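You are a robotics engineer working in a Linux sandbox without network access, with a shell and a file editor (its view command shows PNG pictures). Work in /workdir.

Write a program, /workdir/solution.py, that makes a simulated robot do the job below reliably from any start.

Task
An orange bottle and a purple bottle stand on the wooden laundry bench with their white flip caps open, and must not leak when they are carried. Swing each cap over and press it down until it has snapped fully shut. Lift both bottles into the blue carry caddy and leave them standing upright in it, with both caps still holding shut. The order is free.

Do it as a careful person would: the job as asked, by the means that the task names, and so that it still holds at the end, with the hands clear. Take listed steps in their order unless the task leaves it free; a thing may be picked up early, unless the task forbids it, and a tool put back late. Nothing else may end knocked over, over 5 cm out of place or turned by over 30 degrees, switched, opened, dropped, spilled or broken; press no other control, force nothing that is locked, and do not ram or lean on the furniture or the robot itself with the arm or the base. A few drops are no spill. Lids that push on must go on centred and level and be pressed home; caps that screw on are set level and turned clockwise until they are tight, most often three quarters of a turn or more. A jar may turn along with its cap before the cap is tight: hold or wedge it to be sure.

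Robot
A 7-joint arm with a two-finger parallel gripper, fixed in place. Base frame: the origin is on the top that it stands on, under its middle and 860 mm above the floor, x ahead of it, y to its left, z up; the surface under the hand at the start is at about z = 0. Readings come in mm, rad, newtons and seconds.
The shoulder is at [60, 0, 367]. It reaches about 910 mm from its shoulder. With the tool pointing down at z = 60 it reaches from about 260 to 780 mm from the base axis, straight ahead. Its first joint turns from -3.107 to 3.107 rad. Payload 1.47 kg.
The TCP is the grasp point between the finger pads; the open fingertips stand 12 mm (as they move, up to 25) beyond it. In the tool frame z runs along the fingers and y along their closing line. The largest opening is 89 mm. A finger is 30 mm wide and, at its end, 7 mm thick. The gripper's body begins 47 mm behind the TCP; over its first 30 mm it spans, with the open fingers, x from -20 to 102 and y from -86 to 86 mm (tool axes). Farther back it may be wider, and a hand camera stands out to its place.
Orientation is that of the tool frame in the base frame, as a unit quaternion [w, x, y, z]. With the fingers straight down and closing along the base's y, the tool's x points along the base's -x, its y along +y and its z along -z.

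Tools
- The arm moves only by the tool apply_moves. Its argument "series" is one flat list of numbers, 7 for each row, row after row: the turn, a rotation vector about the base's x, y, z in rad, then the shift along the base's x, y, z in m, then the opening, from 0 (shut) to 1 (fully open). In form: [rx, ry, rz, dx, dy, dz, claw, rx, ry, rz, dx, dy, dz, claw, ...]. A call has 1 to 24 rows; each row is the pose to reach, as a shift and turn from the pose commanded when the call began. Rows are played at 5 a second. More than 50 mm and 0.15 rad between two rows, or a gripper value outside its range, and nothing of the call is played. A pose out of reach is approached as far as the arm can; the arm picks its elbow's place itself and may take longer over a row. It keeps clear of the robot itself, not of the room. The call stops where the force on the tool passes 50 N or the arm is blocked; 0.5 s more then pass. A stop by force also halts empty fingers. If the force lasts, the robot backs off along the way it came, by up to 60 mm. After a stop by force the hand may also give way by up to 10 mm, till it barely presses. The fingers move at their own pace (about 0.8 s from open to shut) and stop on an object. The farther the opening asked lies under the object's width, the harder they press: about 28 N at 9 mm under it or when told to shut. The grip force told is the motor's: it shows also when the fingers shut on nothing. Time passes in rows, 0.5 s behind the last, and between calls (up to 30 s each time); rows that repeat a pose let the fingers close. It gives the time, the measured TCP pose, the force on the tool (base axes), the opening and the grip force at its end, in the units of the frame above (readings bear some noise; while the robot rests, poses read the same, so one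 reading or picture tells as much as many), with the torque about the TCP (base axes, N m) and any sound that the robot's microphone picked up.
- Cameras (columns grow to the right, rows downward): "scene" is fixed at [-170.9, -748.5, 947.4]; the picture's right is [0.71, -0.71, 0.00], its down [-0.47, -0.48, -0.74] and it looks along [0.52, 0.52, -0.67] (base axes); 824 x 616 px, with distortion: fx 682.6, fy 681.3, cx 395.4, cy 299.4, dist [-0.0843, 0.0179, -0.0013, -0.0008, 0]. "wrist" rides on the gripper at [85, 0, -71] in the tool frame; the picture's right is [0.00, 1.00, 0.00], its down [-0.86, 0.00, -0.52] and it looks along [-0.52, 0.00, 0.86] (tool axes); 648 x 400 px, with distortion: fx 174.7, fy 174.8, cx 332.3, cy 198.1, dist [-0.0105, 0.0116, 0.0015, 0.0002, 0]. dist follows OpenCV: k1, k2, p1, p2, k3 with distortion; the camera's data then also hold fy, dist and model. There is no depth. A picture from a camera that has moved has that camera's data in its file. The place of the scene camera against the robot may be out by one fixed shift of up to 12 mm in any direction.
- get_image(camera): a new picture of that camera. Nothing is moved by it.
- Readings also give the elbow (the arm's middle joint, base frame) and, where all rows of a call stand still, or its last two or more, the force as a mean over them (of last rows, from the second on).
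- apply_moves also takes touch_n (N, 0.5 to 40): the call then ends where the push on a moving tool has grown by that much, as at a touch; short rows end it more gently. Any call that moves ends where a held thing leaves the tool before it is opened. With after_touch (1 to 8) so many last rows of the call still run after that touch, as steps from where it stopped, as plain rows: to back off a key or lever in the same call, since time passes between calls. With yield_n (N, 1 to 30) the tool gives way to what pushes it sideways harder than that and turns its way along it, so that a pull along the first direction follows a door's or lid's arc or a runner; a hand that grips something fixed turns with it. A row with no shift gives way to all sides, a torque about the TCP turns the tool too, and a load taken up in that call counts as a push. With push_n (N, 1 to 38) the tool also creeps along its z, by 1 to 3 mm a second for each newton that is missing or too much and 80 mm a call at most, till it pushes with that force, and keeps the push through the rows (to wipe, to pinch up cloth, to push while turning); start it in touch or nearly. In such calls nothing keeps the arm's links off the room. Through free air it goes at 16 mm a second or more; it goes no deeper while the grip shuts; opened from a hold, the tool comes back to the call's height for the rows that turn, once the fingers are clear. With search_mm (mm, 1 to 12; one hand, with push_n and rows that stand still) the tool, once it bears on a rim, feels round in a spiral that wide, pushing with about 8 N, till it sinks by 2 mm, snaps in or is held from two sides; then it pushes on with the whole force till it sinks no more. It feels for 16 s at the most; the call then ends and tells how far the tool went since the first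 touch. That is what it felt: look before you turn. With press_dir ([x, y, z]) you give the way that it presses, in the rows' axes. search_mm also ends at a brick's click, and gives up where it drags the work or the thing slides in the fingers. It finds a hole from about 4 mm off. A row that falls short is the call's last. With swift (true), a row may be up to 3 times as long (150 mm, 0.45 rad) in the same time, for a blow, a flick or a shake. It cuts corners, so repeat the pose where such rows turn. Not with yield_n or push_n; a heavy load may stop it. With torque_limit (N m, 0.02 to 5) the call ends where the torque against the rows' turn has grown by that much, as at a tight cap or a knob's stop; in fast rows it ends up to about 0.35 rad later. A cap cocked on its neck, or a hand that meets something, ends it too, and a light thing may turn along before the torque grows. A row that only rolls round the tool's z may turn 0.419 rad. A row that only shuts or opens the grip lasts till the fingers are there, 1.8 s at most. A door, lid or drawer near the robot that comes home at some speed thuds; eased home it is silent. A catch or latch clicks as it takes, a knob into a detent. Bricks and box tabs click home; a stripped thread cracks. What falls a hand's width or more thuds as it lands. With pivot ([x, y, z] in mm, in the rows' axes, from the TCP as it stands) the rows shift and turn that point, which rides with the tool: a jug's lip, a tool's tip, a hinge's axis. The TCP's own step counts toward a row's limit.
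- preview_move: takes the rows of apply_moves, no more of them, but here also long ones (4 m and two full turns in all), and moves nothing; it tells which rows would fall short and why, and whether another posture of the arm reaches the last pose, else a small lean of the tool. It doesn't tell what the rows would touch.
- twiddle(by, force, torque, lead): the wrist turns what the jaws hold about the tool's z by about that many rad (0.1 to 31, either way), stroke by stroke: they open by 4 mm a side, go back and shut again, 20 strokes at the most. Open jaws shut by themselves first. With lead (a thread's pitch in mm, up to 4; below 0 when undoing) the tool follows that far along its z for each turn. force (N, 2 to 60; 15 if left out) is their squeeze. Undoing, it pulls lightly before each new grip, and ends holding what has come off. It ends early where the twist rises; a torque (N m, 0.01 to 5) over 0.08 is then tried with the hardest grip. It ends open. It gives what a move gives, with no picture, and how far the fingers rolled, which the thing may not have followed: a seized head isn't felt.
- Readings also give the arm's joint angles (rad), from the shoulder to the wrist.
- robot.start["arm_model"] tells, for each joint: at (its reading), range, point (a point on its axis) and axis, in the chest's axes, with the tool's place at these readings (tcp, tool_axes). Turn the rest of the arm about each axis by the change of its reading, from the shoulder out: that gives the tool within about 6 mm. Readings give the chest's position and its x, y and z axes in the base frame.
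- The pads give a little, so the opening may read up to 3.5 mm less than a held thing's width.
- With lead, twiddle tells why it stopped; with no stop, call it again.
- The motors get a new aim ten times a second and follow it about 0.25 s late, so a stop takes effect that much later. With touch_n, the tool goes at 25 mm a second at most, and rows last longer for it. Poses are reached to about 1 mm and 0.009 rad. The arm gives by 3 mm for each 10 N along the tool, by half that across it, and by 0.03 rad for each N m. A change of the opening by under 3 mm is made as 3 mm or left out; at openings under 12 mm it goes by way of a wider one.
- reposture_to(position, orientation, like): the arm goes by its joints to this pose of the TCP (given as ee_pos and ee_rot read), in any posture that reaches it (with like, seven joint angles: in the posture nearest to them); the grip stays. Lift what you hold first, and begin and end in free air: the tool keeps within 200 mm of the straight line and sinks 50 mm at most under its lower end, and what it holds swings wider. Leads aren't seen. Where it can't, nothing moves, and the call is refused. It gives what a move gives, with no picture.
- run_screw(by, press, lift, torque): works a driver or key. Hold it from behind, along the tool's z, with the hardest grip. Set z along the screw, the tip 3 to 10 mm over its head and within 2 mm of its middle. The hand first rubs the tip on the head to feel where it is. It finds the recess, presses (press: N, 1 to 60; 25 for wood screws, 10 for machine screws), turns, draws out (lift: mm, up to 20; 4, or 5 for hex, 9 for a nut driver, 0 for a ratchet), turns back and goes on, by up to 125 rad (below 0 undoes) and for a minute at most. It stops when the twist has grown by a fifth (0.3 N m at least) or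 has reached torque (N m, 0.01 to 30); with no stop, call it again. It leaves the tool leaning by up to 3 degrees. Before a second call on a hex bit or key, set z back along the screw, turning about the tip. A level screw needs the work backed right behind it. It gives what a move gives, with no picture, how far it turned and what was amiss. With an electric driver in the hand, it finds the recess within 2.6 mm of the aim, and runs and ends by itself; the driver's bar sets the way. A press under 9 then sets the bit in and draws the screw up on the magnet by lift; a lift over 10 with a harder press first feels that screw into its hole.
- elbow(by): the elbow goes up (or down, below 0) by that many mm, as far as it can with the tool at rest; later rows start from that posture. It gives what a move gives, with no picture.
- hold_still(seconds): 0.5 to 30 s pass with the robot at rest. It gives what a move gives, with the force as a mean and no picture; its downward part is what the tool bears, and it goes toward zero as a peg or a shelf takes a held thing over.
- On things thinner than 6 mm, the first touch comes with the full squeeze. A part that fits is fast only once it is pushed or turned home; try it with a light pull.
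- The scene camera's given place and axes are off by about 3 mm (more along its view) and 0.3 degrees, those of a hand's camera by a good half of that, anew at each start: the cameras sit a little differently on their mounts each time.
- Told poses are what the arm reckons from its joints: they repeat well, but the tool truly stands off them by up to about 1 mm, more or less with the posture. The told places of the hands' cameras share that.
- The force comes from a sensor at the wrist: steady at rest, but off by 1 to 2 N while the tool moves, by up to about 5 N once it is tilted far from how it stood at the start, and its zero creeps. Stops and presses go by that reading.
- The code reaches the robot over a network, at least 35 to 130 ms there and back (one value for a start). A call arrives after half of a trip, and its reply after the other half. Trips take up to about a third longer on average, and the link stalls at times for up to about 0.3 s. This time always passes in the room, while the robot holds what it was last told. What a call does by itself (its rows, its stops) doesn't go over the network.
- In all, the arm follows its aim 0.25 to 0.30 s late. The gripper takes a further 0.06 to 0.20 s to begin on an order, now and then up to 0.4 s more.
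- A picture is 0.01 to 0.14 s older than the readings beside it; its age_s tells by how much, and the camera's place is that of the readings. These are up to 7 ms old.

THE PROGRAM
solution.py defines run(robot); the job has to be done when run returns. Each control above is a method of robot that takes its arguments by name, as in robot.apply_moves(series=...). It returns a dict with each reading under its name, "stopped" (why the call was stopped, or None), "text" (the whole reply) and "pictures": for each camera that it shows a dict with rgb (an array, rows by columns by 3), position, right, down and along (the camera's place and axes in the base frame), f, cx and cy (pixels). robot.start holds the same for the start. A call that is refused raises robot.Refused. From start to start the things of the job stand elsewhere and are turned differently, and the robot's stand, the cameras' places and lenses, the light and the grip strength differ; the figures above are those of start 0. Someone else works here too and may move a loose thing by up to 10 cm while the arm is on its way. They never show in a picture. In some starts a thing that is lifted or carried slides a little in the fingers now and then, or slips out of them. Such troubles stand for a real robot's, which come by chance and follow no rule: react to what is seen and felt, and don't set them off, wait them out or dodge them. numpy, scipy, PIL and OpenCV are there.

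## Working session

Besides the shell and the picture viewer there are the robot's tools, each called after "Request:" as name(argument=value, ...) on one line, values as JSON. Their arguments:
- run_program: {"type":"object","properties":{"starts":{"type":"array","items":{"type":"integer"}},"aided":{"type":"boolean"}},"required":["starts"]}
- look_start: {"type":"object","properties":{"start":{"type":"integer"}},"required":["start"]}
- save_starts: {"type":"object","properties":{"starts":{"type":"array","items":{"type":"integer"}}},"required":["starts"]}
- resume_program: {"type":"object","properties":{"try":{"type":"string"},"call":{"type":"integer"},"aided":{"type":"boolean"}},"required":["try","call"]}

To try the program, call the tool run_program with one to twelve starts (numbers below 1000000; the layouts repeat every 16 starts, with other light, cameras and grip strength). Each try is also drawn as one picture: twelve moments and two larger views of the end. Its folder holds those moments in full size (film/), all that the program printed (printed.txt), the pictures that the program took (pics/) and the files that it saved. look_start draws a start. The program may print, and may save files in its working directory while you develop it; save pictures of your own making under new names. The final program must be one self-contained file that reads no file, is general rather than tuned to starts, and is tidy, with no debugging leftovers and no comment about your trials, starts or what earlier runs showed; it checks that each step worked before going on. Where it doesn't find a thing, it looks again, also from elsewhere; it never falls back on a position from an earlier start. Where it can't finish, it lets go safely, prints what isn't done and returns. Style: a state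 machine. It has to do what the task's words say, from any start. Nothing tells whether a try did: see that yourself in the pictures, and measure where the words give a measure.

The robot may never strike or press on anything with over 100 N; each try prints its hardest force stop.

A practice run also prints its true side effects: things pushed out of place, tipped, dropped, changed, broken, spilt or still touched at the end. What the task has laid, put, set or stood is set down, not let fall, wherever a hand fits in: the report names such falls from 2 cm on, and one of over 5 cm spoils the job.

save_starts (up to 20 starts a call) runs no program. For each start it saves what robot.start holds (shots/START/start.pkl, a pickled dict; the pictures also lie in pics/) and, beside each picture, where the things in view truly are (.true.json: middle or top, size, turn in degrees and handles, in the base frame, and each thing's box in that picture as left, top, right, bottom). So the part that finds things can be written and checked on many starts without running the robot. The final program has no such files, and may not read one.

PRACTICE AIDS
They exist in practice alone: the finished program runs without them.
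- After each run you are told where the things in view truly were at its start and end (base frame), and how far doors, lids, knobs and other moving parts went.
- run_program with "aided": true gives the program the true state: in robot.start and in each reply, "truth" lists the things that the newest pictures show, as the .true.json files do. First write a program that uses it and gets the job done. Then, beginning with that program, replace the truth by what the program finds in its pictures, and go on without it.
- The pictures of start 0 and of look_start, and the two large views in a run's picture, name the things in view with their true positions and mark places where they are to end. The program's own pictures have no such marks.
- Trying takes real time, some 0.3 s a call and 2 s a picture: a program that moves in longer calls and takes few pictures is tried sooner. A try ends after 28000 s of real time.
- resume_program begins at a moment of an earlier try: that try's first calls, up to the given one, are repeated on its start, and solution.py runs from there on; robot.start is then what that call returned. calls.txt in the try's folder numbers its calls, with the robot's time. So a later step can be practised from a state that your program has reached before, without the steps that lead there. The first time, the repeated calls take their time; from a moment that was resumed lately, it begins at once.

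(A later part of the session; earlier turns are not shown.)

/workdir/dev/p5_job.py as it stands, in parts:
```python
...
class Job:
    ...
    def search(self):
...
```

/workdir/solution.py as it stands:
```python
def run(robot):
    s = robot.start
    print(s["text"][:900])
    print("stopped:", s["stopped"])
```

```bash
cd /workdir; cp dev/old/clean_v1.py solution.py; cat dev/p4_plan.py
```

```text
# ---------------------------------------------------------------- planning

GRIP_BELOW_HINGE, FALLEN_APPROACH, RETREAT = 24.0, 90.0, 75.0
FACE_OPENING, COLLAR_OPENING, PINCH_OPENING, GRIP_OPENING, RELEASE_OPENING = 72.0, 54.0, 45.0, 24.0, 52.0
SKIM_HEIGHT, CARRY_HEIGHT, TRAVEL_HEIGHT = 26.0, Caddy.RIM + 32, Caddy.HANDLE + 15
CARRY_STEP = 36.0
OVER_THE_RIM = UP * (CARRY_HEIGHT - Caddy.FLOOR)
LEANS = rad([0, 10, 20, 30, 40, -10, -20])


def clearance(poses, points, obstacles):
    """Least distance, for each pose, between tool-frame points and the obstacles."""
    placed = carried(poses, points).astype(np.float32)
    return np.min([thing.distance(placed).min(-1) for thing in obstacles], axis=0)


def tightness(gap, wanted=16.0, least=2.0):
    return np.where(gap > least, (np.maximum(wanted - gap, 0) / 5) ** 2, np.inf)


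class Clutter:
    """Small things of unknown kind, taken to stand wherever the views do not show bare bench."""
    CELL, HALF_SPAN, HEIGHT = 10.0, 700.0, 66.0

    def __init__(self, views, bottle, caddy):
        self.corner = bottle.middle[:2] - self.HALF_SPAN
        steps = np.arange(0, 2 * self.HALF_SPAN, self.CELL) + self.CELL / 2
        cells = np.dstack(np.meshgrid(*(self.corner[:, None] + steps), 5.0, indexing="ij"))
        bare = (np.max([view.bare(cells) for view in views], axis=0) > 0.4) | (bottle.distance(cells) < 25)
        bare = (bare | caddy.contains(cells, 45)).astype(np.uint8)
        self.doubt = 1.0 - cv2.erode(bare, np.ones((3, 3), np.uint8))
        bare = cv2.morphologyEx(bare, cv2.MORPH_CLOSE, np.ones((3, 3), np.uint8))
        self.free = cv2.distanceTransform(bare, cv2.DIST_L2, 3) * self.CELL

    def cell(self, points):
        index = np.clip((points[..., :2] - self.corner) // self.CELL, 0, len(self.doubt) - 1).astype(int)
        return index[..., 0], index[..., 1]

    def distance(self, points):
        return points[..., 2] - self.HEIGHT * self.doubt[self.cell(points)]

    def risk(self, poses, points):
        """Cost, for each pose, of the tool-frame points that hang low over doubtful places."""
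        placed = carried(poses, points)
        return 20 * (self.doubt[self.cell(placed)] * ramp(placed[..., 2], 140, 20)).mean(-1)

    def crowding(self, points):
        """0 where a bottle could fall over without harm, up to 1 close to other things or the bench's edge."""
        return ramp(self.free[self.cell(points)], 160, 40)


def ranked(poses, cost):
    order = np.argsort(cost)
    order = order[np.isfinite(cost[order])]
    return poses[order], cost[order]


def varied(poses, cost, count=16):
    """The ranking of the cheapest poses that differ clearly from all that were taken before them."""
    poses, cost = ranked(poses, cost)
    left, taken = np.arange(len(poses)), []
    while len(left) and len(taken) < count:
        taken.append(left[0])
        change = poses[left] - poses[left[0]]
        left = left[np.linalg.norm(np.c_[change[:, :3], 80 * wrap(change[:, 3:])], axis=1) > 12 + 3 * len(taken)]
    return poses[taken], cost[taken]


def held_points(points, bottle, pose):
    """Points of a bottle's own frame in the tool frame of a hand that grips it at this pose."""
    return (points @ bottle.rot.T + bottle.pos - pose[:3]) @ hand_axes(pose)


def lookouts(direction):
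    """Poses high over the bench from which the hand camera sees all of the work area in turn."""
    return np.array([[*(SHOULDER + bearing(direction + rad(turn)) * radius)[:2], 340, direction + rad(turn), rad(lean)]
                     for radius, turn, lean in ((380, 0, 0), (450, 20, 30), (450, -20, 30), (600, -12, 40),
                                                (600, 12, 40), (250, 0, 15))])


def caddy_viewing_poses(caddy):
    heading = from_shoulder(np.r_[caddy.pos, 0, 0])[1]
    poses = np.array([[*(caddy.pos - bearing(heading) * back)[:2], 320, heading, lean]
                      for back in (100, 160, 220, 280) for lean in rad([20, 30, 40])])
    back = np.linalg.norm(poses[:, :2] - caddy.pos[:2], axis=1)
    return ranked(poses, strain(poses) + back / 60 + abs(poses[:, 4] - rad(30)))[0]


def viewing_poses(bottle, obstacles):
    """Poses from which the hand camera has a clear view down on a bottle from close by."""
    poses = []
    for turn, lean, height in itertools.product(rad(np.arange(-120, 121, 30)), rad([0, 20, 35]), (240, 280)):
        heading = from_shoulder(np.r_[bottle.middle, 0, 0])[1] + turn
        poses.append([*(bottle.middle - bearing(heading) * 110 * np.tan(lean))[:2], height, heading, lean])
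    poses = np.array(poses)
    cost = strain(poses) + tightness(clearance(poses, hand_points(FULL_OPENING), obstacles), 35, 12)
    for along in (0,) if bottle.upright else (-80, 0, 80):
        sight = np.linspace(bottle.middle + bottle.rot[:, 2] * along, carried(poses, HAND_CAMERA)[:, 0], 30)[3:]
        cost += 3 * ramp(np.min([thing.distance(sight).min(0) for thing in obstacles], axis=0), 25, 0)
    cost += poses[:, 4] + poses[:, 2] / 100 + abs(from_shoulder(poses)[2]) / 4
    return varied(poses, cost)[0]


def fingertips_at(point, heading, lean):
    """The pose that puts the lowest edge of the shut fingertips at a point."""
    edge = hand_axes(np.r_[0, 0, 0, heading, lean]) @ [-15.0 * (lean > 0), 0, SHUT_TIP]
    return np.r_[point - edge, heading, lean]


def sweep_path(bottle, heading, lean):
    """The shut fingertips come down behind the flap and fold it over, ending just above the cap."""
    behind = min(-48.0, 38 * np.cos(bottle.flap) - 50)
    low = 27 * np.sin(max(bottle.flap, np.pi / 2))
    stations = [(behind, 65), (behind, low), (-16, 27), (-6, 25), (1, 19), (5, 14)]
    if bottle.flap < rad(25):
        stations = [(0, 65), (0, 30), (0, 22), (0, 14)]
    tips = bottle.pos + np.array([UP * (bottle.height + above) - bottle.rot[:, 1] * ahead for ahead, above in stations])
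    return np.array([fingertips_at(tip, heading, lean) for tip in tips])


def sweep_paths(bottle, obstacles):
    paths = np.array([sweep_path(bottle, bottle.yaw + turn, lean)
                      for turn in rad(np.arange(0, 360, 15)) for lean in rad([0, 15, 30])])
    gap = clearance(paths, hand_points(0), obstacles).min(1)
    askew = abs(np.sin(paths[:, 0, 3] - bottle.yaw))
    return ranked(paths, strain(paths).max(1) + tightness(gap, 25) + 4 * paths[:, 0, 4] + askew)[0][:24]


def righted(bottle, grip):
    """The height and lean at which a hand with this grip holds the bottle upright on the bench."""
    axis = bottle.rot[:, 2]
    return (grip[:3] - bottle.pos) @ axis, grip[4] + np.arctan2(axis @ bearing(grip[3]), axis[2])


def placements(bottle, grip, caddy, obstacles):
    """Poses that stand a bottle, gripped like this, on the caddy's floor, and their costs, best first."""
    spots = np.array([[x, y * side, Caddy.FLOOR + grip[2] - bottle.pos[2]] for x in np.arange(-120, 121, 12)
                      for y in (50, 57, 64, 71) for side in (-1, 1)]) @ caddy.rot.T + caddy.pos
    headings = yaw_of(caddy.rot) + rad(np.arange(0, 360, 15))
    poses = np.array([[*spot, heading, grip[4]] for spot in spots for heading in headings])
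    cost = np.maximum(strain(poses), strain(shifted(poses, UP * CARRY_HEIGHT)))
    for points in (held_points(bottle.outline, bottle, grip), hand_points(RELEASE_OPENING)):
        poses, cost = ranked(poses, cost)
        cost = cost + 2 * tightness(clearance(poses, points, obstacles))
    radius, _, winding = from_shoulder(poses)
    return ranked(poses, cost + radius / 150 + abs(winding - from_shoulder(grip)[2]) / 2)


def face_grasps(bottle):
    """Grips across a standing bottle's flat faces."""
    point = bottle.top - UP * GRIP_BELOW_HINGE
    return np.array([[*point, bottle.yaw + half, lean] for half in (0, np.pi) for lean in LEANS])


def collar_grasps(bottle):
    """Grips round the cap's collar with the fingertips just above the shoulders."""
    return drawn_back(np.array([[*(bottle.top + UP * (8 * np.cos(lean) + 15 * abs(np.sin(lean)) - 17)), heading, lean]
                                for heading in rad(np.arange(0, 360, 15)) for lean in LEANS]), 16)


def grasps(bottle, caddy, obstacles):
    """Grips that also suit setting the bottle down in the caddy, best first, and the opening to come in with."""
    grips, costs = [], []
    for poses, opening, extra in ((face_grasps(bottle), FACE_OPENING, 0), (collar_grasps(bottle), COLLAR_OPENING, 15)):
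        cost = np.maximum(strain(poses), strain(shifted(poses, UP * CARRY_HEIGHT))) + 2 * abs(poses[:, 4])
        cost += tightness(clearance(poses, closing_points(opening), obstacles))
        for pose, so_far in itertools.islice(zip(*ranked(poses, cost)), 8):
            grips.append([*pose, opening])
            costs.append(so_far + extra + placements(bottle, pose, caddy, obstacles)[1].min(initial=np.inf))
    grips = ranked(np.reshape(grips, (-1, 6)), np.array(costs))[0]
    return grips[:, :5], grips[:, 5]


def tilt_vector(bottle):
    """The rotation vector that turns a leaning bottle upright."""
    axis = bottle.rot[:, 2]
    return np.cross(axis, UP) / np.hypot(*axis[:2]) * np.arccos(axis[2])


def righting_swings(bottle, obstacles):
    """Paths on which the fingers pinch a leaning bottle's cap and swing it up over its base, best first."""
    axis, turns = bottle.rot[:, 2], Rotation.from_rotvec(np.outer(np.linspace(0, 1, 4), tilt_vector(bottle)))
    paths, costs = [], []
    for heading, lean in itertools.product(rad(np.arange(0, 360, 15)), rad(np.arange(-40, 41, 10))):
        ahead, across, along = hand_axes(np.r_[0, 0, 0, heading, lean]).T
        if abs(across @ axis) < 0.27 and -along @ axis > np.cos(rad(55)):
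            for depth, aside in itertools.product((3, 7, 12), (-8, 0, 8)):
                grip = np.r_[bottle.top - axis * depth + ahead * aside - along * SHUT_TIP, heading, lean]
                arc = np.c_[bottle.pos + turns.apply(grip[:3] - bottle.pos),
                            np.linspace(grip[3:], [heading, righted(bottle, grip)[1]], 4)]
                paths.append([shifted(grip, UP * 75), *arc])
                costs.append(30 * abs(across @ axis) + 3 * along @ axis + (abs(aside) - depth) / 5)
    paths = np.array(paths)
    gap = clearance(paths, closing_points(PINCH_OPENING), obstacles).min(1)
    return ranked(paths, costs + strain(paths).max(1) + 4 * tightness(gap, 8, -4))[0][:12]


def fallen_grasp(bottle, lean):
    """A grip across a fallen bottle's shoulders, with the hand tilted toward its cap."""
    axis = bottle.rot[:, 2]
    point = bottle.pos + axis * (bottle.height - 46)
    return np.r_[point[:2], max(point[2], 26), np.arctan2(axis[1], axis[0]) + np.pi * (lean > 0), lean]


def standing_spots(bottle, grip, direction, obstacles, clutter):
    """Poses that stand a fallen bottle, gripped like this, on bare bench, and their costs, best first."""
    height, lean = righted(bottle, grip)
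    spots = np.array([[radius, aside, height] for radius in range(250, 620, 40)
                      for aside in (-80, -40, 0, 40, 80)]) @ about_z(direction).T + SHOULDER * [1, 1, 0]
    poses = np.array([[*spot, direction + turn, lean] for spot in spots for turn in rad(np.arange(0, 360, 20))])
    poses, cost = ranked(poses, np.maximum(strain(poses), strain(shifted(poses, UP * 120))))
    surround = held_points(np.vstack([oval(r, r, 0) for r in (15, 30, 50)]), bottle, grip)
    cost += tightness(clearance(poses, held_points(bottle.outline, bottle, grip), obstacles), 70, 30)
    retreat = np.array([drawn_back(poses, back) for back in np.linspace(0, RETREAT, 3)])
    cost += tightness(clearance(retreat, hand_points(FULL_OPENING), obstacles).min(0), 30, 10)
    cost += clutter.risk(poses, surround) + 4 * clutter.risk(poses, hand_points(FULL_OPENING))
    return ranked(poses, cost + np.linalg.norm(poses[:, :2] - grip[:2], axis=1) / 300)


def fallen_grasps(bottle, direction, obstacles, clutter):
    poses = np.array([fallen_grasp(bottle, lean) for lean in rad([-38, -28, -18, 18, 28, 38])])
    cost = np.maximum(strain(poses), strain(shifted(poses, UP * 120)))
    approach = np.array([drawn_back(poses, back) for back in np.linspace(0, FALLEN_APPROACH, 5)])
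    cost += tightness(clearance(approach, hand_points(FULL_OPENING), obstacles).min(0))
    cost += 2 * clutter.risk(poses, hand_points(FULL_OPENING)) - 3 * abs(poses[:, 4])
    cost += 25 * (abs(poses[:, 4:] - bottle.blocked_leans) < rad(12)).sum(1)
    cost += [standing_spots(bottle, pose, direction, obstacles, clutter)[1].min(initial=np.inf) for pose in poses]
    return ranked(poses, cost)


def strokes(points, shifts, obstacles, clutter):
    """Paths on which the shut fingertips come down on one of the points and go on by the shifts, best first."""
    starts = np.array([fingertips_at(point, heading, lean) for point in points
                       for heading in rad(np.arange(0, 360, 15)) for lean in rad([0, 15, 30])])
    paths = np.stack([shifted(starts, shift) for shift in (UP * 110, 0 * UP, *shifts)], axis=1)
    cost = strain(paths).max(1) + tightness(clearance(paths, hand_points(0), obstacles).min(1), least=-1)
    cost += clutter.risk(paths, hand_points(0)).max(1) + 3 * starts[:, 4]
    return ranked(paths, cost + np.linalg.norm(starts[:, :2] - points[0][:2], axis=1) / 25)[0][:12]


def righting_strokes(bottle, obstacles, clutter):
    """Strokes that swing a leaning bottle by its cap back over its base, from where it settles upright."""
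    axis, tilt = bottle.rot[:, 2], tilt_vector(bottle)
    hinge = tilt / np.linalg.norm(tilt)
    uphill = np.cross(hinge, axis)
    crest = bottle.top + axis * FLAP_THICKNESS + uphill * CAP_RADIUS
    points = [crest - np.cross(hinge, UP) * back - 3 * UP for back in (10, 3, 17)]
    lever = points[0] - bottle.pos + uphill * HALF_DEPTH
    turns = Rotation.from_rotvec(np.outer(np.arange(1, 4) / 3, tilt - hinge * rad(6)))
    return strokes(points, turns.apply(lever) - lever, obstacles, clutter)


def dragging_strokes(bottle, direction, obstacles, clutter):
    """Strokes that slide a lying bottle to where there is room to take it."""
    goal = SHOULDER * [1, 1, 0] + bearing(direction) * 380
    shifts = np.array([bearing(way) * length for way in rad(np.arange(0, 360, 20)) for length in (70, 120)])
    outline = np.vstack([bottle.outline, bottle.collar]) @ bottle.rot.T + bottle.pos
    slid = outline + np.linspace(0, 1, 6)[:, None, None, None] * shifts[:, None]
    gaps = np.min([thing.distance(slid).min(-1) for thing in obstacles], axis=0)
    along = bottle.rot[:, 2] * [1, 1, 0]
    footprint = np.array([bottle.middle * [1, 1, 0] + along * a + np.cross(UP, along) * b
                          for a in range(-90, 91, 15) for b in range(-75, 76, 15)])
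    swept = footprint + np.array([0.6, 1.0])[:, None, None, None] * shifts[:, None]
    cost = (np.maximum(110 - gaps[-1], 0) / 15 + 60 * clutter.doubt[clutter.cell(swept)].mean((0, 2))
            + np.maximum(np.minimum(gaps[0], 15) - gaps.min(0), 0)
            + np.linalg.norm(bottle.middle + shifts - goal, axis=1) / 60)
    points = [bottle.middle * [1, 1, 2] + bottle.rot[:, 2] * offset for offset in (-10, -35, 15)]
    return strokes(points, np.outer((0.5, 1), shifts[np.argmin(cost)]), obstacles, clutter)


def route(corners, points, obstacles, least_height):
    """Poses from above the first corner to above the last that keep the points clear and no higher than need be."""
    across = swing(corners)
    run = np.r_[0, np.cumsum(np.linalg.norm(np.diff(across[:, :2], axis=0), axis=1))]
    at_start, at_end = np.maximum(clearance(across[[0, -1]], points, obstacles) - 4, 8)
    margin = np.minimum(np.minimum(at_start + run / 8, at_end + (run[-1] - run) / 8), 24)
    lowest = across[:, 2] + least_height - carried(across, points)[..., 2].min(1)
    levels = lowest + np.arange(0, 290, 12)[:, None]
    trials = np.repeat(across[None], len(levels), axis=0)
    trials[..., 2] = levels
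    gaps = np.minimum.accumulate(np.minimum(clearance(trials, points, obstacles), margin)[::-1])[::-1]
    z = np.maximum(levels[np.argmax(gaps, axis=0), np.arange(len(across))], across[:, 2])
    z = np.minimum(np.maximum.accumulate(z), np.maximum.accumulate(z[::-1])[::-1])
    across[:, 2] = (z - 6 * np.maximum(abs(run - run[:, None]) - 12, 0)).max(1)
    return across


def effort(path):
    """Low routes are better, unless they are a long way round."""
    return path[:, 2].max() + np.linalg.norm(np.diff(path[:, :2], axis=0), axis=1).sum() / 8


def routes(start, end, points, obstacles, least_height, stops=()):
    """The routes within the arm's reach: straight, drawn in to turn the hand, or by way of one of the stops."""
    near_start, near_end = (shifted(pose, -bearing(from_shoulder(pose)[1]) * back)
                            for pose, back in ((start, 80), (end, 120)))
    for by_way_of in ([], [near_end], [near_start, near_end], *([stop] for stop in stops)):
        path = route([start, *by_way_of, end], points, obstacles, least_height)
        spare, near = spare_reach(path[1:])
        if spare.min() > 0 and (not by_way_of or near.min() > min(near[0], 250) - 5):
            yield path


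def lifting_places(spot, load, obstacles, clutter):
    """Poses low over open bench beside the caddy, from which the load has a short way up and in to a spot."""
    shifts = np.array([[*bearing(way) * length, 0, 0] for way in rad(np.arange(0, 360, 12))
                       for length in range(110, 230, 15)])
    poses = shifted(spot + shifts, UP * SKIM_HEIGHT)
    crossing = np.array([shifted(spot + shifts * share, OVER_THE_RIM) for share in (0.2, 0.4)])
    cost = strain(poses) + tightness(clearance(poses, load, [*obstacles, clutter]), 30, 20)
    cost += tightness(clearance(crossing, load, obstacles).min(0), 22, -np.inf)
    return varied(poses, cost + 5 * clutter.crowding(poses) + np.linalg.norm(shifts, axis=1) / 20, 3)[0]


def carry_plans(bottle, grip, start, load, caddy, obstacles, clutter):
    """Placements in the caddy with routes to above them, the short and low ones over open bench first."""
    plans = []
    for spot, cost in zip(*varied(*placements(bottle, grip, caddy, obstacles), 14)):
        end, stops = shifted(spot, OVER_THE_RIM), lifting_places(spot, load, obstacles, clutter)
        for path in routes(start, end, load, [*obstacles, clutter], SKIM_HEIGHT, stops):
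            rows = in_steps([start, *path, end], CARRY_STEP)[:, :3]
            over_a_wall = ramp(caddy.distance(rows * [1, 1, 0] + UP * Caddy.RIM), 50, 20)
            crowding = np.maximum(clutter.crowding(rows) * ~caddy.contains(rows), over_a_wall)
            height = (rows[:, 2] - grip[2] + 20) / 170
            plans.append((cost + (np.maximum(height, height ** 3) * (0.7 + 1.5 * crowding)).sum(), spot, path))
    return [(spot, path) for _, spot, path in sorted(plans, key=lambda plan: plan[0])]
```

```bash
cd /workdir; python3 - <<'EOF'
import glob,re
import numpy as np
rows=[]
for f in sorted(glob.glob('runs/0[23]*/log.txt')):
    L=open(f).read().splitlines()
    for i,l in enumerate(L):
        if ' GRIP pics' in l and '-> CARRY' in l:
            J=re.search(r'J \[(.*?)\]',l).group(1).split()
            lean=re.search(r'lean (-?\d+)',l).group(1)
            for k in range(i+1,len(L)):
                if ' CARRY pics' in L[k]:
                    J2=re.search(r'J \[(.*?)\]',L[k]).group(1).split()
                    res=re.search(r'-> (\w+)',L[k]).group(1)
                    dots=[x for x in L[i+1:k] if 'open' in x]
                    op=dots[-1].split('open')[-1] if dots else ''
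                    rows.append((f.split('/')[1],lean,[float(x) for x in J],[float(x) for x in J2],res,op,len(dots)))
                    break
print(len(rows))
for r in rows:
    if r[2][5]<0.35 or r[3][5]<0.3 or (r[4]=='PUT_BACK' and r[5] and float(r[5])>30): print(r)
EOF
```

```text
182
('023_start29', '30', [0.5, 0.4, -0.8, 2.9, -0.5, -0.7, 0.4], [0.8, 0.6, -0.7, 2.2, -0.1, 0.1, 0.9], 'PUT_BACK', '', 0)
('023_start29', '30', [-0.7, 0.5, 0.5, 2.5, -0.3, -0.2, -0.4], [0.7, 1.1, -0.9, 1.4, 0.6, 0.6, 0.6], 'CHOOSE', ' 40.0', 1)
('023_start43', '30', [-0.1, 0.5, 0.3, 2.2, 1.0, 0.4, -2.1], [0.4, 0.8, -0.0, 1.6, 2.4, -0.6, -1.5], 'PUT_BACK', '', 0)
('023_start43', '30', [0.3, 0.8, 0.1, 1.7, 2.1, -0.6, -1.3], [0.3, 0.8, 0.1, 1.7, 2.1, -0.6, -1.3], 'PUT_BACK', '', 0)
('023_start43', '40', [0.5, 0.7, 0.0, 2.1, 1.3, -0.5, -0.5], [1.0, 1.4, -1.3, 1.3, 0.7, 0.9, 1.0], 'CHOOSE', ' 39.7', 1)
('023_start45', '30', [0.1, 0.3, -0.3, 3.0, -0.3, -0.6, 0.1], [0.7, 1.0, -0.8, 1.4, 0.5, 0.6, 0.6], 'CHOOSE', ' 40.0', 1)
('023_start55', '30', [0.5, 0.4, -0.4, 2.4, -1.2, 0.3, 2.3], [0.2, 0.9, -0.1, 1.2, -0.4, 0.8, 1.2], 'CHOOSE', ' 33.1', 1)
('023_start61', '30', [0.4, 0.4, -0.6, 2.9, -0.4, -0.6, 0.3], [0.6, 1.0, -0.7, 1.4, 0.3, 0.6, 0.7], 'CHOOSE', ' 40.0', 1)
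('024_start52', '20', [-2.0, -0.4, 1.9, 2.8, -0.9, -0.2, 1.6], [-2.8, -1.2, 2.0, 0.6, -1.9, -1.3, 2.5], 'PUT_BACK', ' 40.2', 2)
('024_start52', '20', [-2.0, -0.6, 1.8, 2.7, -1.5, -0.4, 2.3], [-2.0, -0.6, 1.8, 2.7, -1.5, -0.4, 2.3], 'PUT_BACK', '', 0)
('024_start52', '10', [-1.7, -0.2, 1.7, 2.8, -2.1, -0.3, 2.1], [-1.7, -0.2, 1.7, 2.8, -2.1, -0.3, 2.1], 'PUT_BACK', '', 0)
('024_start52', '20', [0.3, -0.0, -0.2, 2.8, -2.6, 0.0, 2.6], [-0.4, 0.9, 0.7, 1.5, -0.6, 0.7, 0.0], 'CHOOSE', ' 52.3', 6)
('024_start52', '20', [-0.7, 0.2, 0.5, 2.7, -1.7, 0.2, 2.1], [-0.6, 0.8, 0.6, 1.6, -0.9, 0.7, 1.0], 'CHOOSE', ' 52.3', 6)
('024_start60', '30', [1.8, -0.6, -1.8, 3.0, 0.5, -0.4, -1.5], [2.4, -0.7, -2.5, 1.8, 0.1, 0.5, -1.1], 'CHOOSE', ' 51.5', 6)
('025_start52', '20', [-2.0, -0.4, 1.9, 2.8, -0.9, -0.1, 1.7], [0.5, 0.9, -0.6, 1.6, 1.3, 0.2, -0.8], 'CHOOSE', ' 51.5', 12)
('025_start52', '40', [-0.1, 0.3, 0.1, 2.6, -2.0, 0.6, 2.7], [0.5, 0.9, -0.6, 1.6, 1.3, 0.2, -0.8], 'CHOOSE', ' 51.5', 10)
('025_start52', '20', [0.5, 0.4, -0.4, 2.4, -0.5, 0.4, 1.9], [0.5, 0.9, -0.6, 1.6, 1.3, 0.2, -0.8], 'CHOOSE', ' 51.5', 8)
('025_start52', '40', [0.5, 0.5, -0.6, 2.3, 2.0, 0.7, -2.4], [0.5, 0.9, -0.6, 1.6, 1.3, 0.2, -0.8], 'CHOOSE', ' 51.5', 6)
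('025_start62', '30', [-0.3, 0.5, 0.5, 2.2, 1.5, 0.0, -2.0], [0.4, 1.0, -0.4, 1.2, -0.0, 0.9, -1.9], 'PUT_BACK', ' 23.5', 18)
('025_start62', '30', [2.0, -0.5, -2.1, 2.8, -0.3, -0.1, -0.9], [2.3, -1.0, -2.3, 1.5, -0.4, 0.6, -0.8], 'CHOOSE', ' 52.5', 6)
('025_start71', '-20', [2.0, -0.9, -2.1, 2.1, -0.6, 0.9, 1.3], [2.6, -1.2, -2.1, 1.5, 2.2, -1.0, -0.7], 'PUT_BACK', ' 0.0', 14)
('025_start71', '-20', [0.0, 0.4, -0.1, 2.2, -0.4, 0.8, -0.6], [2.6, -1.2, -2.1, 1.5, 2.2, -1.0, -0.7], 'PUT_BACK', ' 0.0', 12)
('025_start71', '-20', [0.9, 0.6, -0.9, 2.2, 0.3, 0.7, -1.2], [2.6, -1.2, -2.1, 1.5, 2.2, -1.0, -0.7], 'PUT_BACK', ' 0.0', 10)
('025_start71', '-10', [2.6, -1.2, -2.1, 1.5, 2.2, -1.0, -0.7], [2.6, -1.2, -2.1, 1.5, 2.2, -1.0, -0.7], 'PUT_BACK', '', 0)
('025_start71', '-10', [2.6, -1.2, -2.1, 1.5, 2.2, -1.0, -0.8], [2.6, -1.2, -2.1, 1.5, 2.2, -1.0, -0.8], 'PUT_BACK', '', 0)
('025_start71', '-20', [2.4, -1.2, -1.7, 2.6, 2.0, -1.2, -1.8], [2.4, -1.2, -1.7, 2.6, 2.0, -1.2, -1.8], 'PUT_BACK', '', 0)
('025_start71', '-10', [2.3, -1.0, -1.7, 2.7, 1.9, -1.0, -1.6], [2.3, -1.0, -1.7, 2.7, 1.9, -1.0, -1.6], 'PUT_BACK', '', 0)
('025_start71', '-10', [-0.4, 1.0, 0.7, 1.4, 2.6, -0.9, -1.0], [-0.4, 1.0, 0.7, 1.4, 2.6, -0.9, -1.0], 'PUT_BACK', '', 0)
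('025_start71', '-10', [-0.4, 1.0, 0.7, 1.4, 2.6, -0.9, -1.0], [-0.4, 1.0, 0.7, 1.4, 2.6, -0.9, -1.0], 'PUT_BACK', '', 0)
('025_start71', '-20', [2.7, -0.6, -1.9, 2.5, 2.4, -0.9, -2.5], [2.7, -0.6, -1.9, 2.5, 2.4, -0.9, -2.5], 'PUT_BACK', '', 0)
('025_start71', '-20', [2.6, -0.7, -1.9, 2.5, 2.4, -1.0, -2.3], [2.6, -0.7, -1.9, 2.5, 2.4, -1.0, -2.3], 'PUT_BACK', '', 0)
('025_start71', '-20', [-0.6, 0.6, 1.2, 2.5, 2.5, -0.9, -2.3], [-0.6, 0.6, 1.2, 2.5, 2.5, -0.9, -2.3], 'PUT_BACK', '', 0)
('025_start71', '10', [-1.9, 0.1, 2.8, 3.0, 2.2, -0.2, -1.6], [-1.9, 0.1, 2.8, 3.0, 2.2, -0.2, -1.6], 'PUT_BACK', '', 0)
('025_start71', '-10', [-0.8, 0.7, 1.5, 2.7, 2.2, -0.9, -2.2], [-0.8, 0.7, 1.5, 2.7, 2.2, -0.9, -2.2], 'PUT_BACK', '', 0)
('025_start71', '-10', [-0.7, 0.7, 1.5, 2.7, 2.2, -0.9, -2.5], [-0.7, 0.7, 1.5, 2.7, 2.2, -0.9, -2.5], 'PUT_BACK', '', 0)
('025_start71', '-10', [-0.8, 0.7, 1.5, 2.7, 2.2, -0.9, -2.1], [-0.8, 0.7, 1.5, 2.7, 2.2, -0.9, -2.1], 'PUT_BACK', '', 0)
('025_start71', '-10', [-0.8, 0.8, 1.6, 2.7, 2.2, -0.9, -1.9], [-0.8, 0.8, 1.6, 2.7, 2.2, -0.9, -1.9], 'PUT_BACK', '', 0)
('025_start76', '-10', [0.1, 0.5, 0.1, 2.0, -0.2, 0.7, -0.6], [-0.5, 0.5, 0.3, 2.0, -0.0, 0.8, 0.9], 'PUT_BACK', ' 34.3', 9)
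('025_start76', '-20', [-0.1, 0.4, -0.0, 2.2, 0.4, 0.8, 0.5], [-0.5, 0.5, 0.3, 2.0, -0.0, 0.8, 0.9], 'PUT_BACK', ' 34.3', 7)
('025_start76', '-10', [0.5, 0.4, -0.5, 2.4, 0.1, 0.6, -0.7], [-0.5, 0.5, 0.3, 2.0, -0.0, 0.8, 0.9], 'PUT_BACK', ' 34.3', 5)
('025_start76', '-10', [-0.4, 0.5, 0.4, 2.2, -0.2, 0.7, 0.7], [-0.5, 0.5, 0.3, 2.0, -0.0, 0.8, 0.9], 'PUT_BACK', ' 34.3', 1)
('029_start43', '-20', [1.2, 0.1, -0.9, 2.7, -0.1, 0.7, -0.3], [0.5, 0.8, -0.9, 1.8, 1.1, 1.2, 0.9], 'PUT_BACK', ' 33.3', 1)
('029_start52', '10', [-0.1, -0.1, 0.6, 3.1, 0.5, 0.0, -0.1], [0.1, 0.7, -0.3, 1.6, 0.1, 0.6, 0.5], 'CHOOSE', ' 51.1', 11)
('029_start52', '20', [0.6, 0.4, -0.6, 2.5, -0.2, 0.0, 0.9], [0.1, 0.7, -0.3, 1.6, 0.1, 0.6, 0.5], 'CHOOSE', ' 51.1', 9)
('029_start52', '20', [0.6, 0.4, -0.6, 2.5, -0.3, 0.1, 1.1], [0.1, 0.7, -0.3, 1.6, 0.1, 0.6, 0.5], 'CHOOSE', ' 51.1', 6)
('029_start62', '29', [-0.2, 0.5, 0.4, 2.2, 1.4, 0.1, -1.9], [2.8, -1.2, -2.1, 1.1, -1.3, 1.3, -1.4], 'CHOOSE', ' 52.0', 13)
('029_start62', '30', [1.0, -1.1, -2.0, 3.0, -1.6, 0.5, -0.5], [1.7, -1.2, -1.8, 2.1, -1.2, 0.7, -0.3], 'PUT_BACK', ' 33.5', 1)
('029_start64', '40', [-2.7, -0.8, 2.3, 2.6, 0.7, -0.2, 0.8], [-1.3, 0.8, 0.9, 1.6, -0.9, 1.3, -0.6], 'CHOOSE', ' 52.4', 12)
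('029_start71', '30', [0.5, 0.6, -0.4, 2.4, -0.3, -0.3, 0.6], [2.7, -1.0, -2.0, 1.2, -1.2, 1.4, -1.5], 'PUT_BACK', ' 24.5', 7)
('029_start71', '-20', [-0.2, -0.2, 0.6, 2.9, 0.2, 0.7, -0.1], [-0.4, 0.5, 0.1, 1.9, 0.5, 0.6, 1.7], 'PUT_BACK', ' 36.5', 1)
('030_start80', '40', [-2.6, -0.8, 2.2, 2.6, 0.6, -0.1, 1.0], [-2.7, -1.2, 1.9, 1.9, 0.5, 0.8, 1.3], 'CHOOSE', ' 52.4', 6)
('030_start84', '10', [0.0, -0.1, 0.3, 3.1, 0.1, -0.0, 0.2], [-0.3, 0.8, 0.2, 1.3, -0.3, 0.9, 0.6], 'CHOOSE', ' 52.5', 6)
('030_start88', '-20', [-0.0, 0.1, -0.2, 2.7, -0.3, 0.6, -0.3], [-0.1, 0.4, -0.2, 2.1, 0.4, 0.9, 0.6], 'PUT_BACK', ' 35.6', 1)
('030_start90', '-20', [-1.9, -0.1, 0.7, 2.9, 0.1, 0.7, -0.2], [-1.6, 0.6, 0.6, 1.9, 0.0, 0.9, 1.2], 'PUT_BACK', ' 33.5', 1)
('030_start90', '-20', [-1.6, 0.7, 0.5, 1.9, -0.0, 0.8, 1.1], [-1.6, 0.6, 0.6, 1.8, 0.0, 0.9, 1.2], 'PUT_BACK', ' 34.4', 1)
('030_start91', '-10', [-0.0, 0.7, -0.1, 1.7, 0.2, 0.9, 0.4], [0.1, 0.5, -0.3, 1.9, 0.5, 0.7, 1.6], 'PUT_BACK', ' 33.6', 1)
('030_start91', '-20', [0.2, 0.6, 0.1, 1.9, -0.4, 0.9, -0.6], [0.1, 0.6, 0.2, 1.7, -0.5, 1.1, -0.8], 'PUT_BACK', ' 34.0', 1)
('031_start84', '10', [0.0, -0.1, 0.3, 3.1, 0.1, -0.0, 0.2], [-0.3, 0.8, 0.2, 1.3, -0.3, 0.9, 0.6], 'CHOOSE', ' 52.5', 6)
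('035_start1004', '30', [1.8, -0.6, -1.8, 3.0, 0.5, -0.3, -1.6], [2.1, -0.4, -2.2, 2.1, 0.2, 0.6, -1.2], 'PUT_BACK', ' 23.6', 2)
('035_start1005', '30', [-0.1, 0.3, 0.0, 2.9, -0.0, -0.6, -0.0], [0.8, 1.2, -1.0, 1.3, 0.8, 0.7, 0.5], 'CHOOSE', ' 52.5', 5)
('035_start1006', '30', [-0.3, 0.5, 0.5, 2.2, 1.4, -0.0, -2.0], [-0.3, 0.8, 0.1, 1.5, 0.6, 0.7, -1.4], 'CHOOSE', ' 52.4', 5)
('035_start1008', '40', [-2.6, -0.8, 2.2, 2.6, 0.6, -0.1, 0.9], [-2.7, -1.2, 1.9, 1.8, 0.6, 0.9, 1.3], 'CHOOSE', ' 51.6', 5)
('035_start1012', '20', [-2.0, -0.4, 1.9, 2.8, -1.0, -0.2, 1.8], [-2.5, -0.9, 2.5, 1.5, 0.9, 0.7, -0.8], 'CHOOSE', ' 51.9', 5)
('035_start1012', '10', [0.0, -0.1, 0.4, 3.1, 0.1, -0.0, 0.2], [-0.3, 0.8, 0.2, 1.3, -0.3, 0.9, 0.6], 'CHOOSE', ' 52.5', 5)
```

```bash
cd /workdir; cat > solution.py <<'EOF'
def run(robot):
    s = robot.start
    print("\n".join(l for l in s["text"].splitlines() if not l.startswith(("chest", "elbow", "joints allow", "wrist_t", "ee_rot")))[:900])
EOF
```

```text
(no output)
```

Request:
resume_program(try="036_start111", call=91)

```text
start 111: the program ran to its end; ended at 140 s after 0 calls; force stops 0; side effects: brush rinse is still touched; picture: runs/039_start111/film.png
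truly, at the start (base frame, mm): collar gel flip cap middle [230.0, -117.0, 149.0], turned to 70.0 degrees (shut 0.0, open 150.0); brush rinse flip cap middle [504.0, -102.0, 139.0], turned to 70.0 degrees (shut 0.0, open 150.0); collar gel bottle middle [235.0, -103.0, 66.0], turned 161.0 degrees; carry caddy middle [807.0, 13.0, 105.0], turned 9.0 degrees; brush rinse bottle middle [518.0, -109.0, 61.0], turned 64.0 degrees
truly, at the end (base frame, mm): brush rinse flip cap middle [580.0, -84.0, 126.0], turned to -0.0 degrees (shut 0.0, open 150.0); carry caddy middle [807.0, 13.0, 105.0], turned 9.0 degrees; brush rinse bottle middle [580.0, -84.0, 61.0], turned -83.0 degrees; rechargeable battery middle [590.0, 215.0, 25.0], turned 0.0 degrees; rechargeable battery middle [550.0, 230.0, 25.0], turned 0.0 degrees; rechargeable battery middle [630.0, 230.0, 25.0], turned 0.0 degrees; mouth guard middle [370.0, 180.0, 5.0], turned 0.0 degrees; laundry bench middle top drawer middle [720.0, 49.0, -201.0], slid to 0.0 (shut 0.0, open 390.0); toothbrush middle [392.0, 270.0, 9.0], turned -90.0 degrees
truly, parts that move: collar gel flip cap turns from 0 (shut) to 150 (open) degrees: 70 at the start, 0 to 70 on the way, -0 at the end; brush rinse flip cap turns from 0 (shut) to 150 (open) degrees: 70 at the start, 0 to 70 on the way, -0 at the end; electric toothbrush head turns from 0 (shut) to 360 (open) degrees: -0 at the start, -0 to -0 on the way, -0 at the end; laundry bench middle top drawer slides from 0 (shut) to 390 (open) mm: 0 at the start, 0 to 0 on the way, 0 at the end; laundry bench left top drawer slides from 0 (shut) to 390 (open) mm: 0 at the start, 0 to 0 on the way, 0 at the end; ultraviolet steriliser start button slides from 0 (shut) to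 3 (open) mm: -0 at the start, -0 to -0 on the way, -0 at the end; battery charger contact lid turns from 0 (shut) to 160 (open) degrees: -0 at the start, -0 to -0 on the way, -0 at the end
t: 139.7
ee_pos: [579.6, -83.2, 98.5]
contact_force: [0.0, -0.5, -2.1]
opening: 39.7
grip_force: 28.0
joint angles: [0.077, 0.682, -0.394, 1.824, 0.709, 0.962, 0.663]
stopped in row 7: the force on the tool changed by as much as was asked; the commanded pose now lies on the row's line, as far along as the tool got
```

Request:
resume_program(try="036_start111", call=112)

```text
start 111: the program ran to its end; ended at 168 s after 0 calls; force stops 0; side effects: brush rinse is still touched; picture: runs/040_start111/film.png
truly, at the start (base frame, mm): collar gel flip cap middle [230.0, -117.0, 149.0], turned to 70.0 degrees (shut 0.0, open 150.0); brush rinse flip cap middle [504.0, -102.0, 139.0], turned to 70.0 degrees (shut 0.0, open 150.0); collar gel bottle middle [235.0, -103.0, 66.0], turned 161.0 degrees; carry caddy middle [807.0, 13.0, 105.0], turned 9.0 degrees; brush rinse bottle middle [518.0, -109.0, 61.0], turned 64.0 degrees
truly, at the end (base frame, mm): brush rinse flip cap middle [589.0, -83.0, 126.0], turned to -0.0 degrees (shut 0.0, open 150.0); carry caddy middle [807.0, 13.0, 105.0], turned 9.0 degrees; brush rinse bottle middle [589.0, -83.0, 61.0], turned -83.0 degrees; rechargeable battery middle [590.0, 215.0, 25.0], turned 0.0 degrees; rechargeable battery middle [550.0, 230.0, 25.0], turned 0.0 degrees; rechargeable battery middle [630.0, 230.0, 25.0], turned 0.0 degrees; laundry bench middle top drawer middle [720.0, 49.0, -201.0], slid to 0.0 (shut 0.0, open 390.0); mouth guard middle [370.0, 180.0, 5.0], turned 0.0 degrees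; toothbrush middle [392.0, 270.0, 9.0], turned -90.0 degrees
truly, parts that move: collar gel flip cap turns from 0 (shut) to 150 (open) degrees: 70 at the start, -0 to 70 on the way, -0 at the end; brush rinse flip cap turns from 0 (shut) to 150 (open) degrees: 70 at the start, -0 to 70 on the way, -0 at the end; laundry bench middle top drawer slides from 0 (shut) to 390 (open) mm: 0 at the start, 0 to 0 on the way, 0 at the end; electric toothbrush head turns from 0 (shut) to 360 (open) degrees: -0 at the start, -0 to -0 on the way, -0 at the end
t: 168.3
ee_pos: [588.1, -79.9, 98.1]
contact_force: [0.2, -0.4, -2.0]
opening: 40.0
grip_force: 28.0
joint angles: [0.068, 0.714, -0.377, 1.763, 0.668, 0.997, 0.62]
stopped in row 8: the force on the tool changed by as much as was asked; the commanded pose now lies on the row's line, as far along as the tool got
```

Request:
resume_program(try="036_start108", call=128)

```text
start 108: the program ran to its end; ended at 179 s after 0 calls; force stops 0; side effects: none; picture: runs/041_start108/film.png
truly, at the start (base frame, mm): collar gel flip cap middle [366.0, 96.0, 149.0], turned to 70.0 degrees (shut 0.0, open 150.0); brush rinse flip cap middle [542.0, 48.0, 139.0], turned to 70.0 degrees (shut 0.0, open 150.0); collar gel bottle middle [378.0, 87.0, 66.0], turned 54.0 degrees; carry caddy middle [810.0, 5.0, 105.0], turned 0.0 degrees; brush rinse bottle middle [553.0, 38.0, 61.0], turned 49.0 degrees
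truly, at the end (base frame, mm): collar gel flip cap middle [701.0, 59.0, 140.0], turned to -0.0 degrees (shut 0.0, open 150.0); brush rinse flip cap middle [571.0, -56.0, 126.0], turned to -0.0 degrees (shut 0.0, open 150.0); collar gel bottle middle [701.0, 59.0, 70.0], turned 86.0 degrees; carry caddy middle [810.0, 5.0, 105.0], turned 0.0 degrees; brush rinse bottle middle [571.0, -56.0, 61.0], turned 81.0 degrees; electric toothbrush head middle [775.0, 326.0, 205.0], turned to -0.0 degrees (shut 0.0, open 360.0); electric toothbrush button middle [775.0, 321.0, 90.0], slid to -0.0 (shut 0.0, open 3.0); bobbin middle [880.0, 200.0, 6.0], turned 0.0 degrees; electric toothbrush middle [775.0, 335.0, 105.0], turned 0.0 degrees; rechargeable battery middle [500.0, 230.0, 25.0], turned 0.0 degrees; bobbin middle [870.0, 270.0, 6.0], turned 0.0 degrees; thread reel middle [950.0, 200.0, 22.0], turned 0.0 degrees; thread reel middle [940.0, 280.0, 22.0], turned 0.0 degrees; toothbrush charger middle [690.0, 400.0, 21.0], turned 0.0 degrees; laundry bench middle top drawer middle [670.0, 49.0, -201.0], slid to 0.0 (shut 0.0, open 390.0); battery charger contact lid middle [520.0, 405.0, 70.0], turned to -0.0 degrees (shut 0.0, open 160.0)
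truly, parts that move: collar gel flip cap turns from 0 (shut) to 150 (open) degrees: 70 at the start, 0 to 70 on the way, -0 at the end; brush rinse flip cap turns from 0 (shut) to 150 (open) degrees: 70 at the start, 0 to 70 on the way, -0 at the end; electric toothbrush head turns from 0 (shut) to 360 (open) degrees: -0 at the start, -0 to -0 on the way, -0 at the end; electric toothbrush button slides from 0 (shut) to 3 (open) mm: -0 at the start, -0 to -0 on the way, -0 at the end; battery charger contact lid turns from 0 (shut) to 160 (open) degrees: -0 at the start, -0 to -0 on the way, -0 at the end; ultraviolet steriliser start button slides from 0 (shut) to 3 (open) mm: -0 at the start, -0 to -0 on the way, -0 at the end; laundry bench middle top drawer slides from 0 (shut) to 390 (open) mm: 0 at the start, 0 to 0 on the way, 0 at the end; ultraviolet steriliser lid turns from 0 (shut) to 100 (open) degrees: -0 at the start, -0 to -0 on the way, -0 at the end
t: 178.5
ee_pos: [703.4, 64.5, 185.1]
contact_force: [0.1, 0.2, 0.8]
opening: 23.6
grip_force: 0.0
joint angles: [0.278, 0.822, -0.099, 1.272, -0.304, 1.143, -1.22]
heard: thud
stopped in row 11: the held thing left the tool; the commanded pose is now the measured one
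```

Request:
resume_program(try="036_start101", call=104)

```text
start 101: the program ran to its end; ended at 121 s after 0 calls; force stops 0; side effects: collar gel is still touched; collar gel cap is still touched; picture: runs/042_start101/film.png
truly, at the start (base frame, mm): collar gel flip cap middle [259.0, 92.0, 149.0], turned to 70.0 degrees (shut 0.0, open 150.0); brush rinse flip cap middle [760.0, 247.0, 139.0], turned to 70.0 degrees (shut 0.0, open 150.0); collar gel bottle middle [273.0, 99.0, 66.0], turned 116.0 degrees; carry caddy middle [884.0, 32.0, 105.0], turned 0.0 degrees; brush rinse bottle middle [747.0, 239.0, 61.0], turned -58.0 degrees
truly, at the end (base frame, mm): collar gel flip cap middle [636.0, -16.0, 153.0], turned to -0.0 degrees (shut 0.0, open 150.0); brush rinse flip cap middle [790.0, 100.0, 130.0], turned to -0.0 degrees (shut 0.0, open 150.0); collar gel bottle middle [625.0, -6.0, 84.0], turned 99.0 degrees; carry caddy middle [884.0, 32.0, 105.0], turned 0.0 degrees; brush rinse bottle middle [790.0, 100.0, 65.0], turned -61.0 degrees; rechargeable battery middle [640.0, 215.0, 25.0], turned 0.0 degrees; rechargeable battery middle [600.0, 230.0, 25.0], turned 0.0 degrees; rechargeable battery middle [680.0, 230.0, 25.0], turned 0.0 degrees; toothbrush middle [442.0, 270.0, 9.0], turned -90.0 degrees; laundry bench middle top drawer middle [770.0, 49.0, -201.0], slid to 0.0 (shut 0.0, open 390.0); electric toothbrush button middle [875.0, 321.0, 90.0], slid to -0.0 (shut 0.0, open 3.0); electric toothbrush head middle [875.0, 326.0, 205.0], turned to -0.0 degrees (shut 0.0, open 360.0); battery charger contact lid middle [620.0, 405.0, 70.0], turned to -0.0 degrees (shut 0.0, open 160.0); electric toothbrush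 middle [875.0, 335.0, 105.0], turned 0.0 degrees
truly, parts that move: collar gel flip cap turns from 0 (shut) to 150 (open) degrees: 70 at the start, 0 to 70 on the way, -0 at the end; brush rinse flip cap turns from 0 (shut) to 150 (open) degrees: 70 at the start, -0 to 70 on the way, -0 at the end; electric toothbrush head turns from 0 (shut) to 360 (open) degrees: -0 at the start, -0 to -0 on the way, -0 at the end; electric toothbrush button slides from 0 (shut) to 3 (open) mm: -0 at the start, -0 to -0 on the way, -0 at the end; battery charger contact lid turns from 0 (shut) to 160 (open) degrees: -0 at the start, -0 to -0 on the way, -0 at the end; ultraviolet steriliser start button slides from 0 (shut) to 3 (open) mm: -0 at the start, -0 to -0 on the way, -0 at the end; ultrasonic cleaner start button slides from 0 (shut) to 3 (open) mm: -0 at the start, -0 to -0 on the way, -0 at the end; ultraviolet steriliser lid turns from 0 (shut) to 100 (open) degrees: -0 at the start, -0 to -0 on the way, -0 at the end
t: 120.8
ee_pos: [636.0, -33.0, 153.4]
contact_force: [0.1, 0.2, -1.9]
opening: 32.9
grip_force: 20.9
joint angles: [-0.089, 0.602, 0.166, 1.747, -0.585, 0.904, -1.133]
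```

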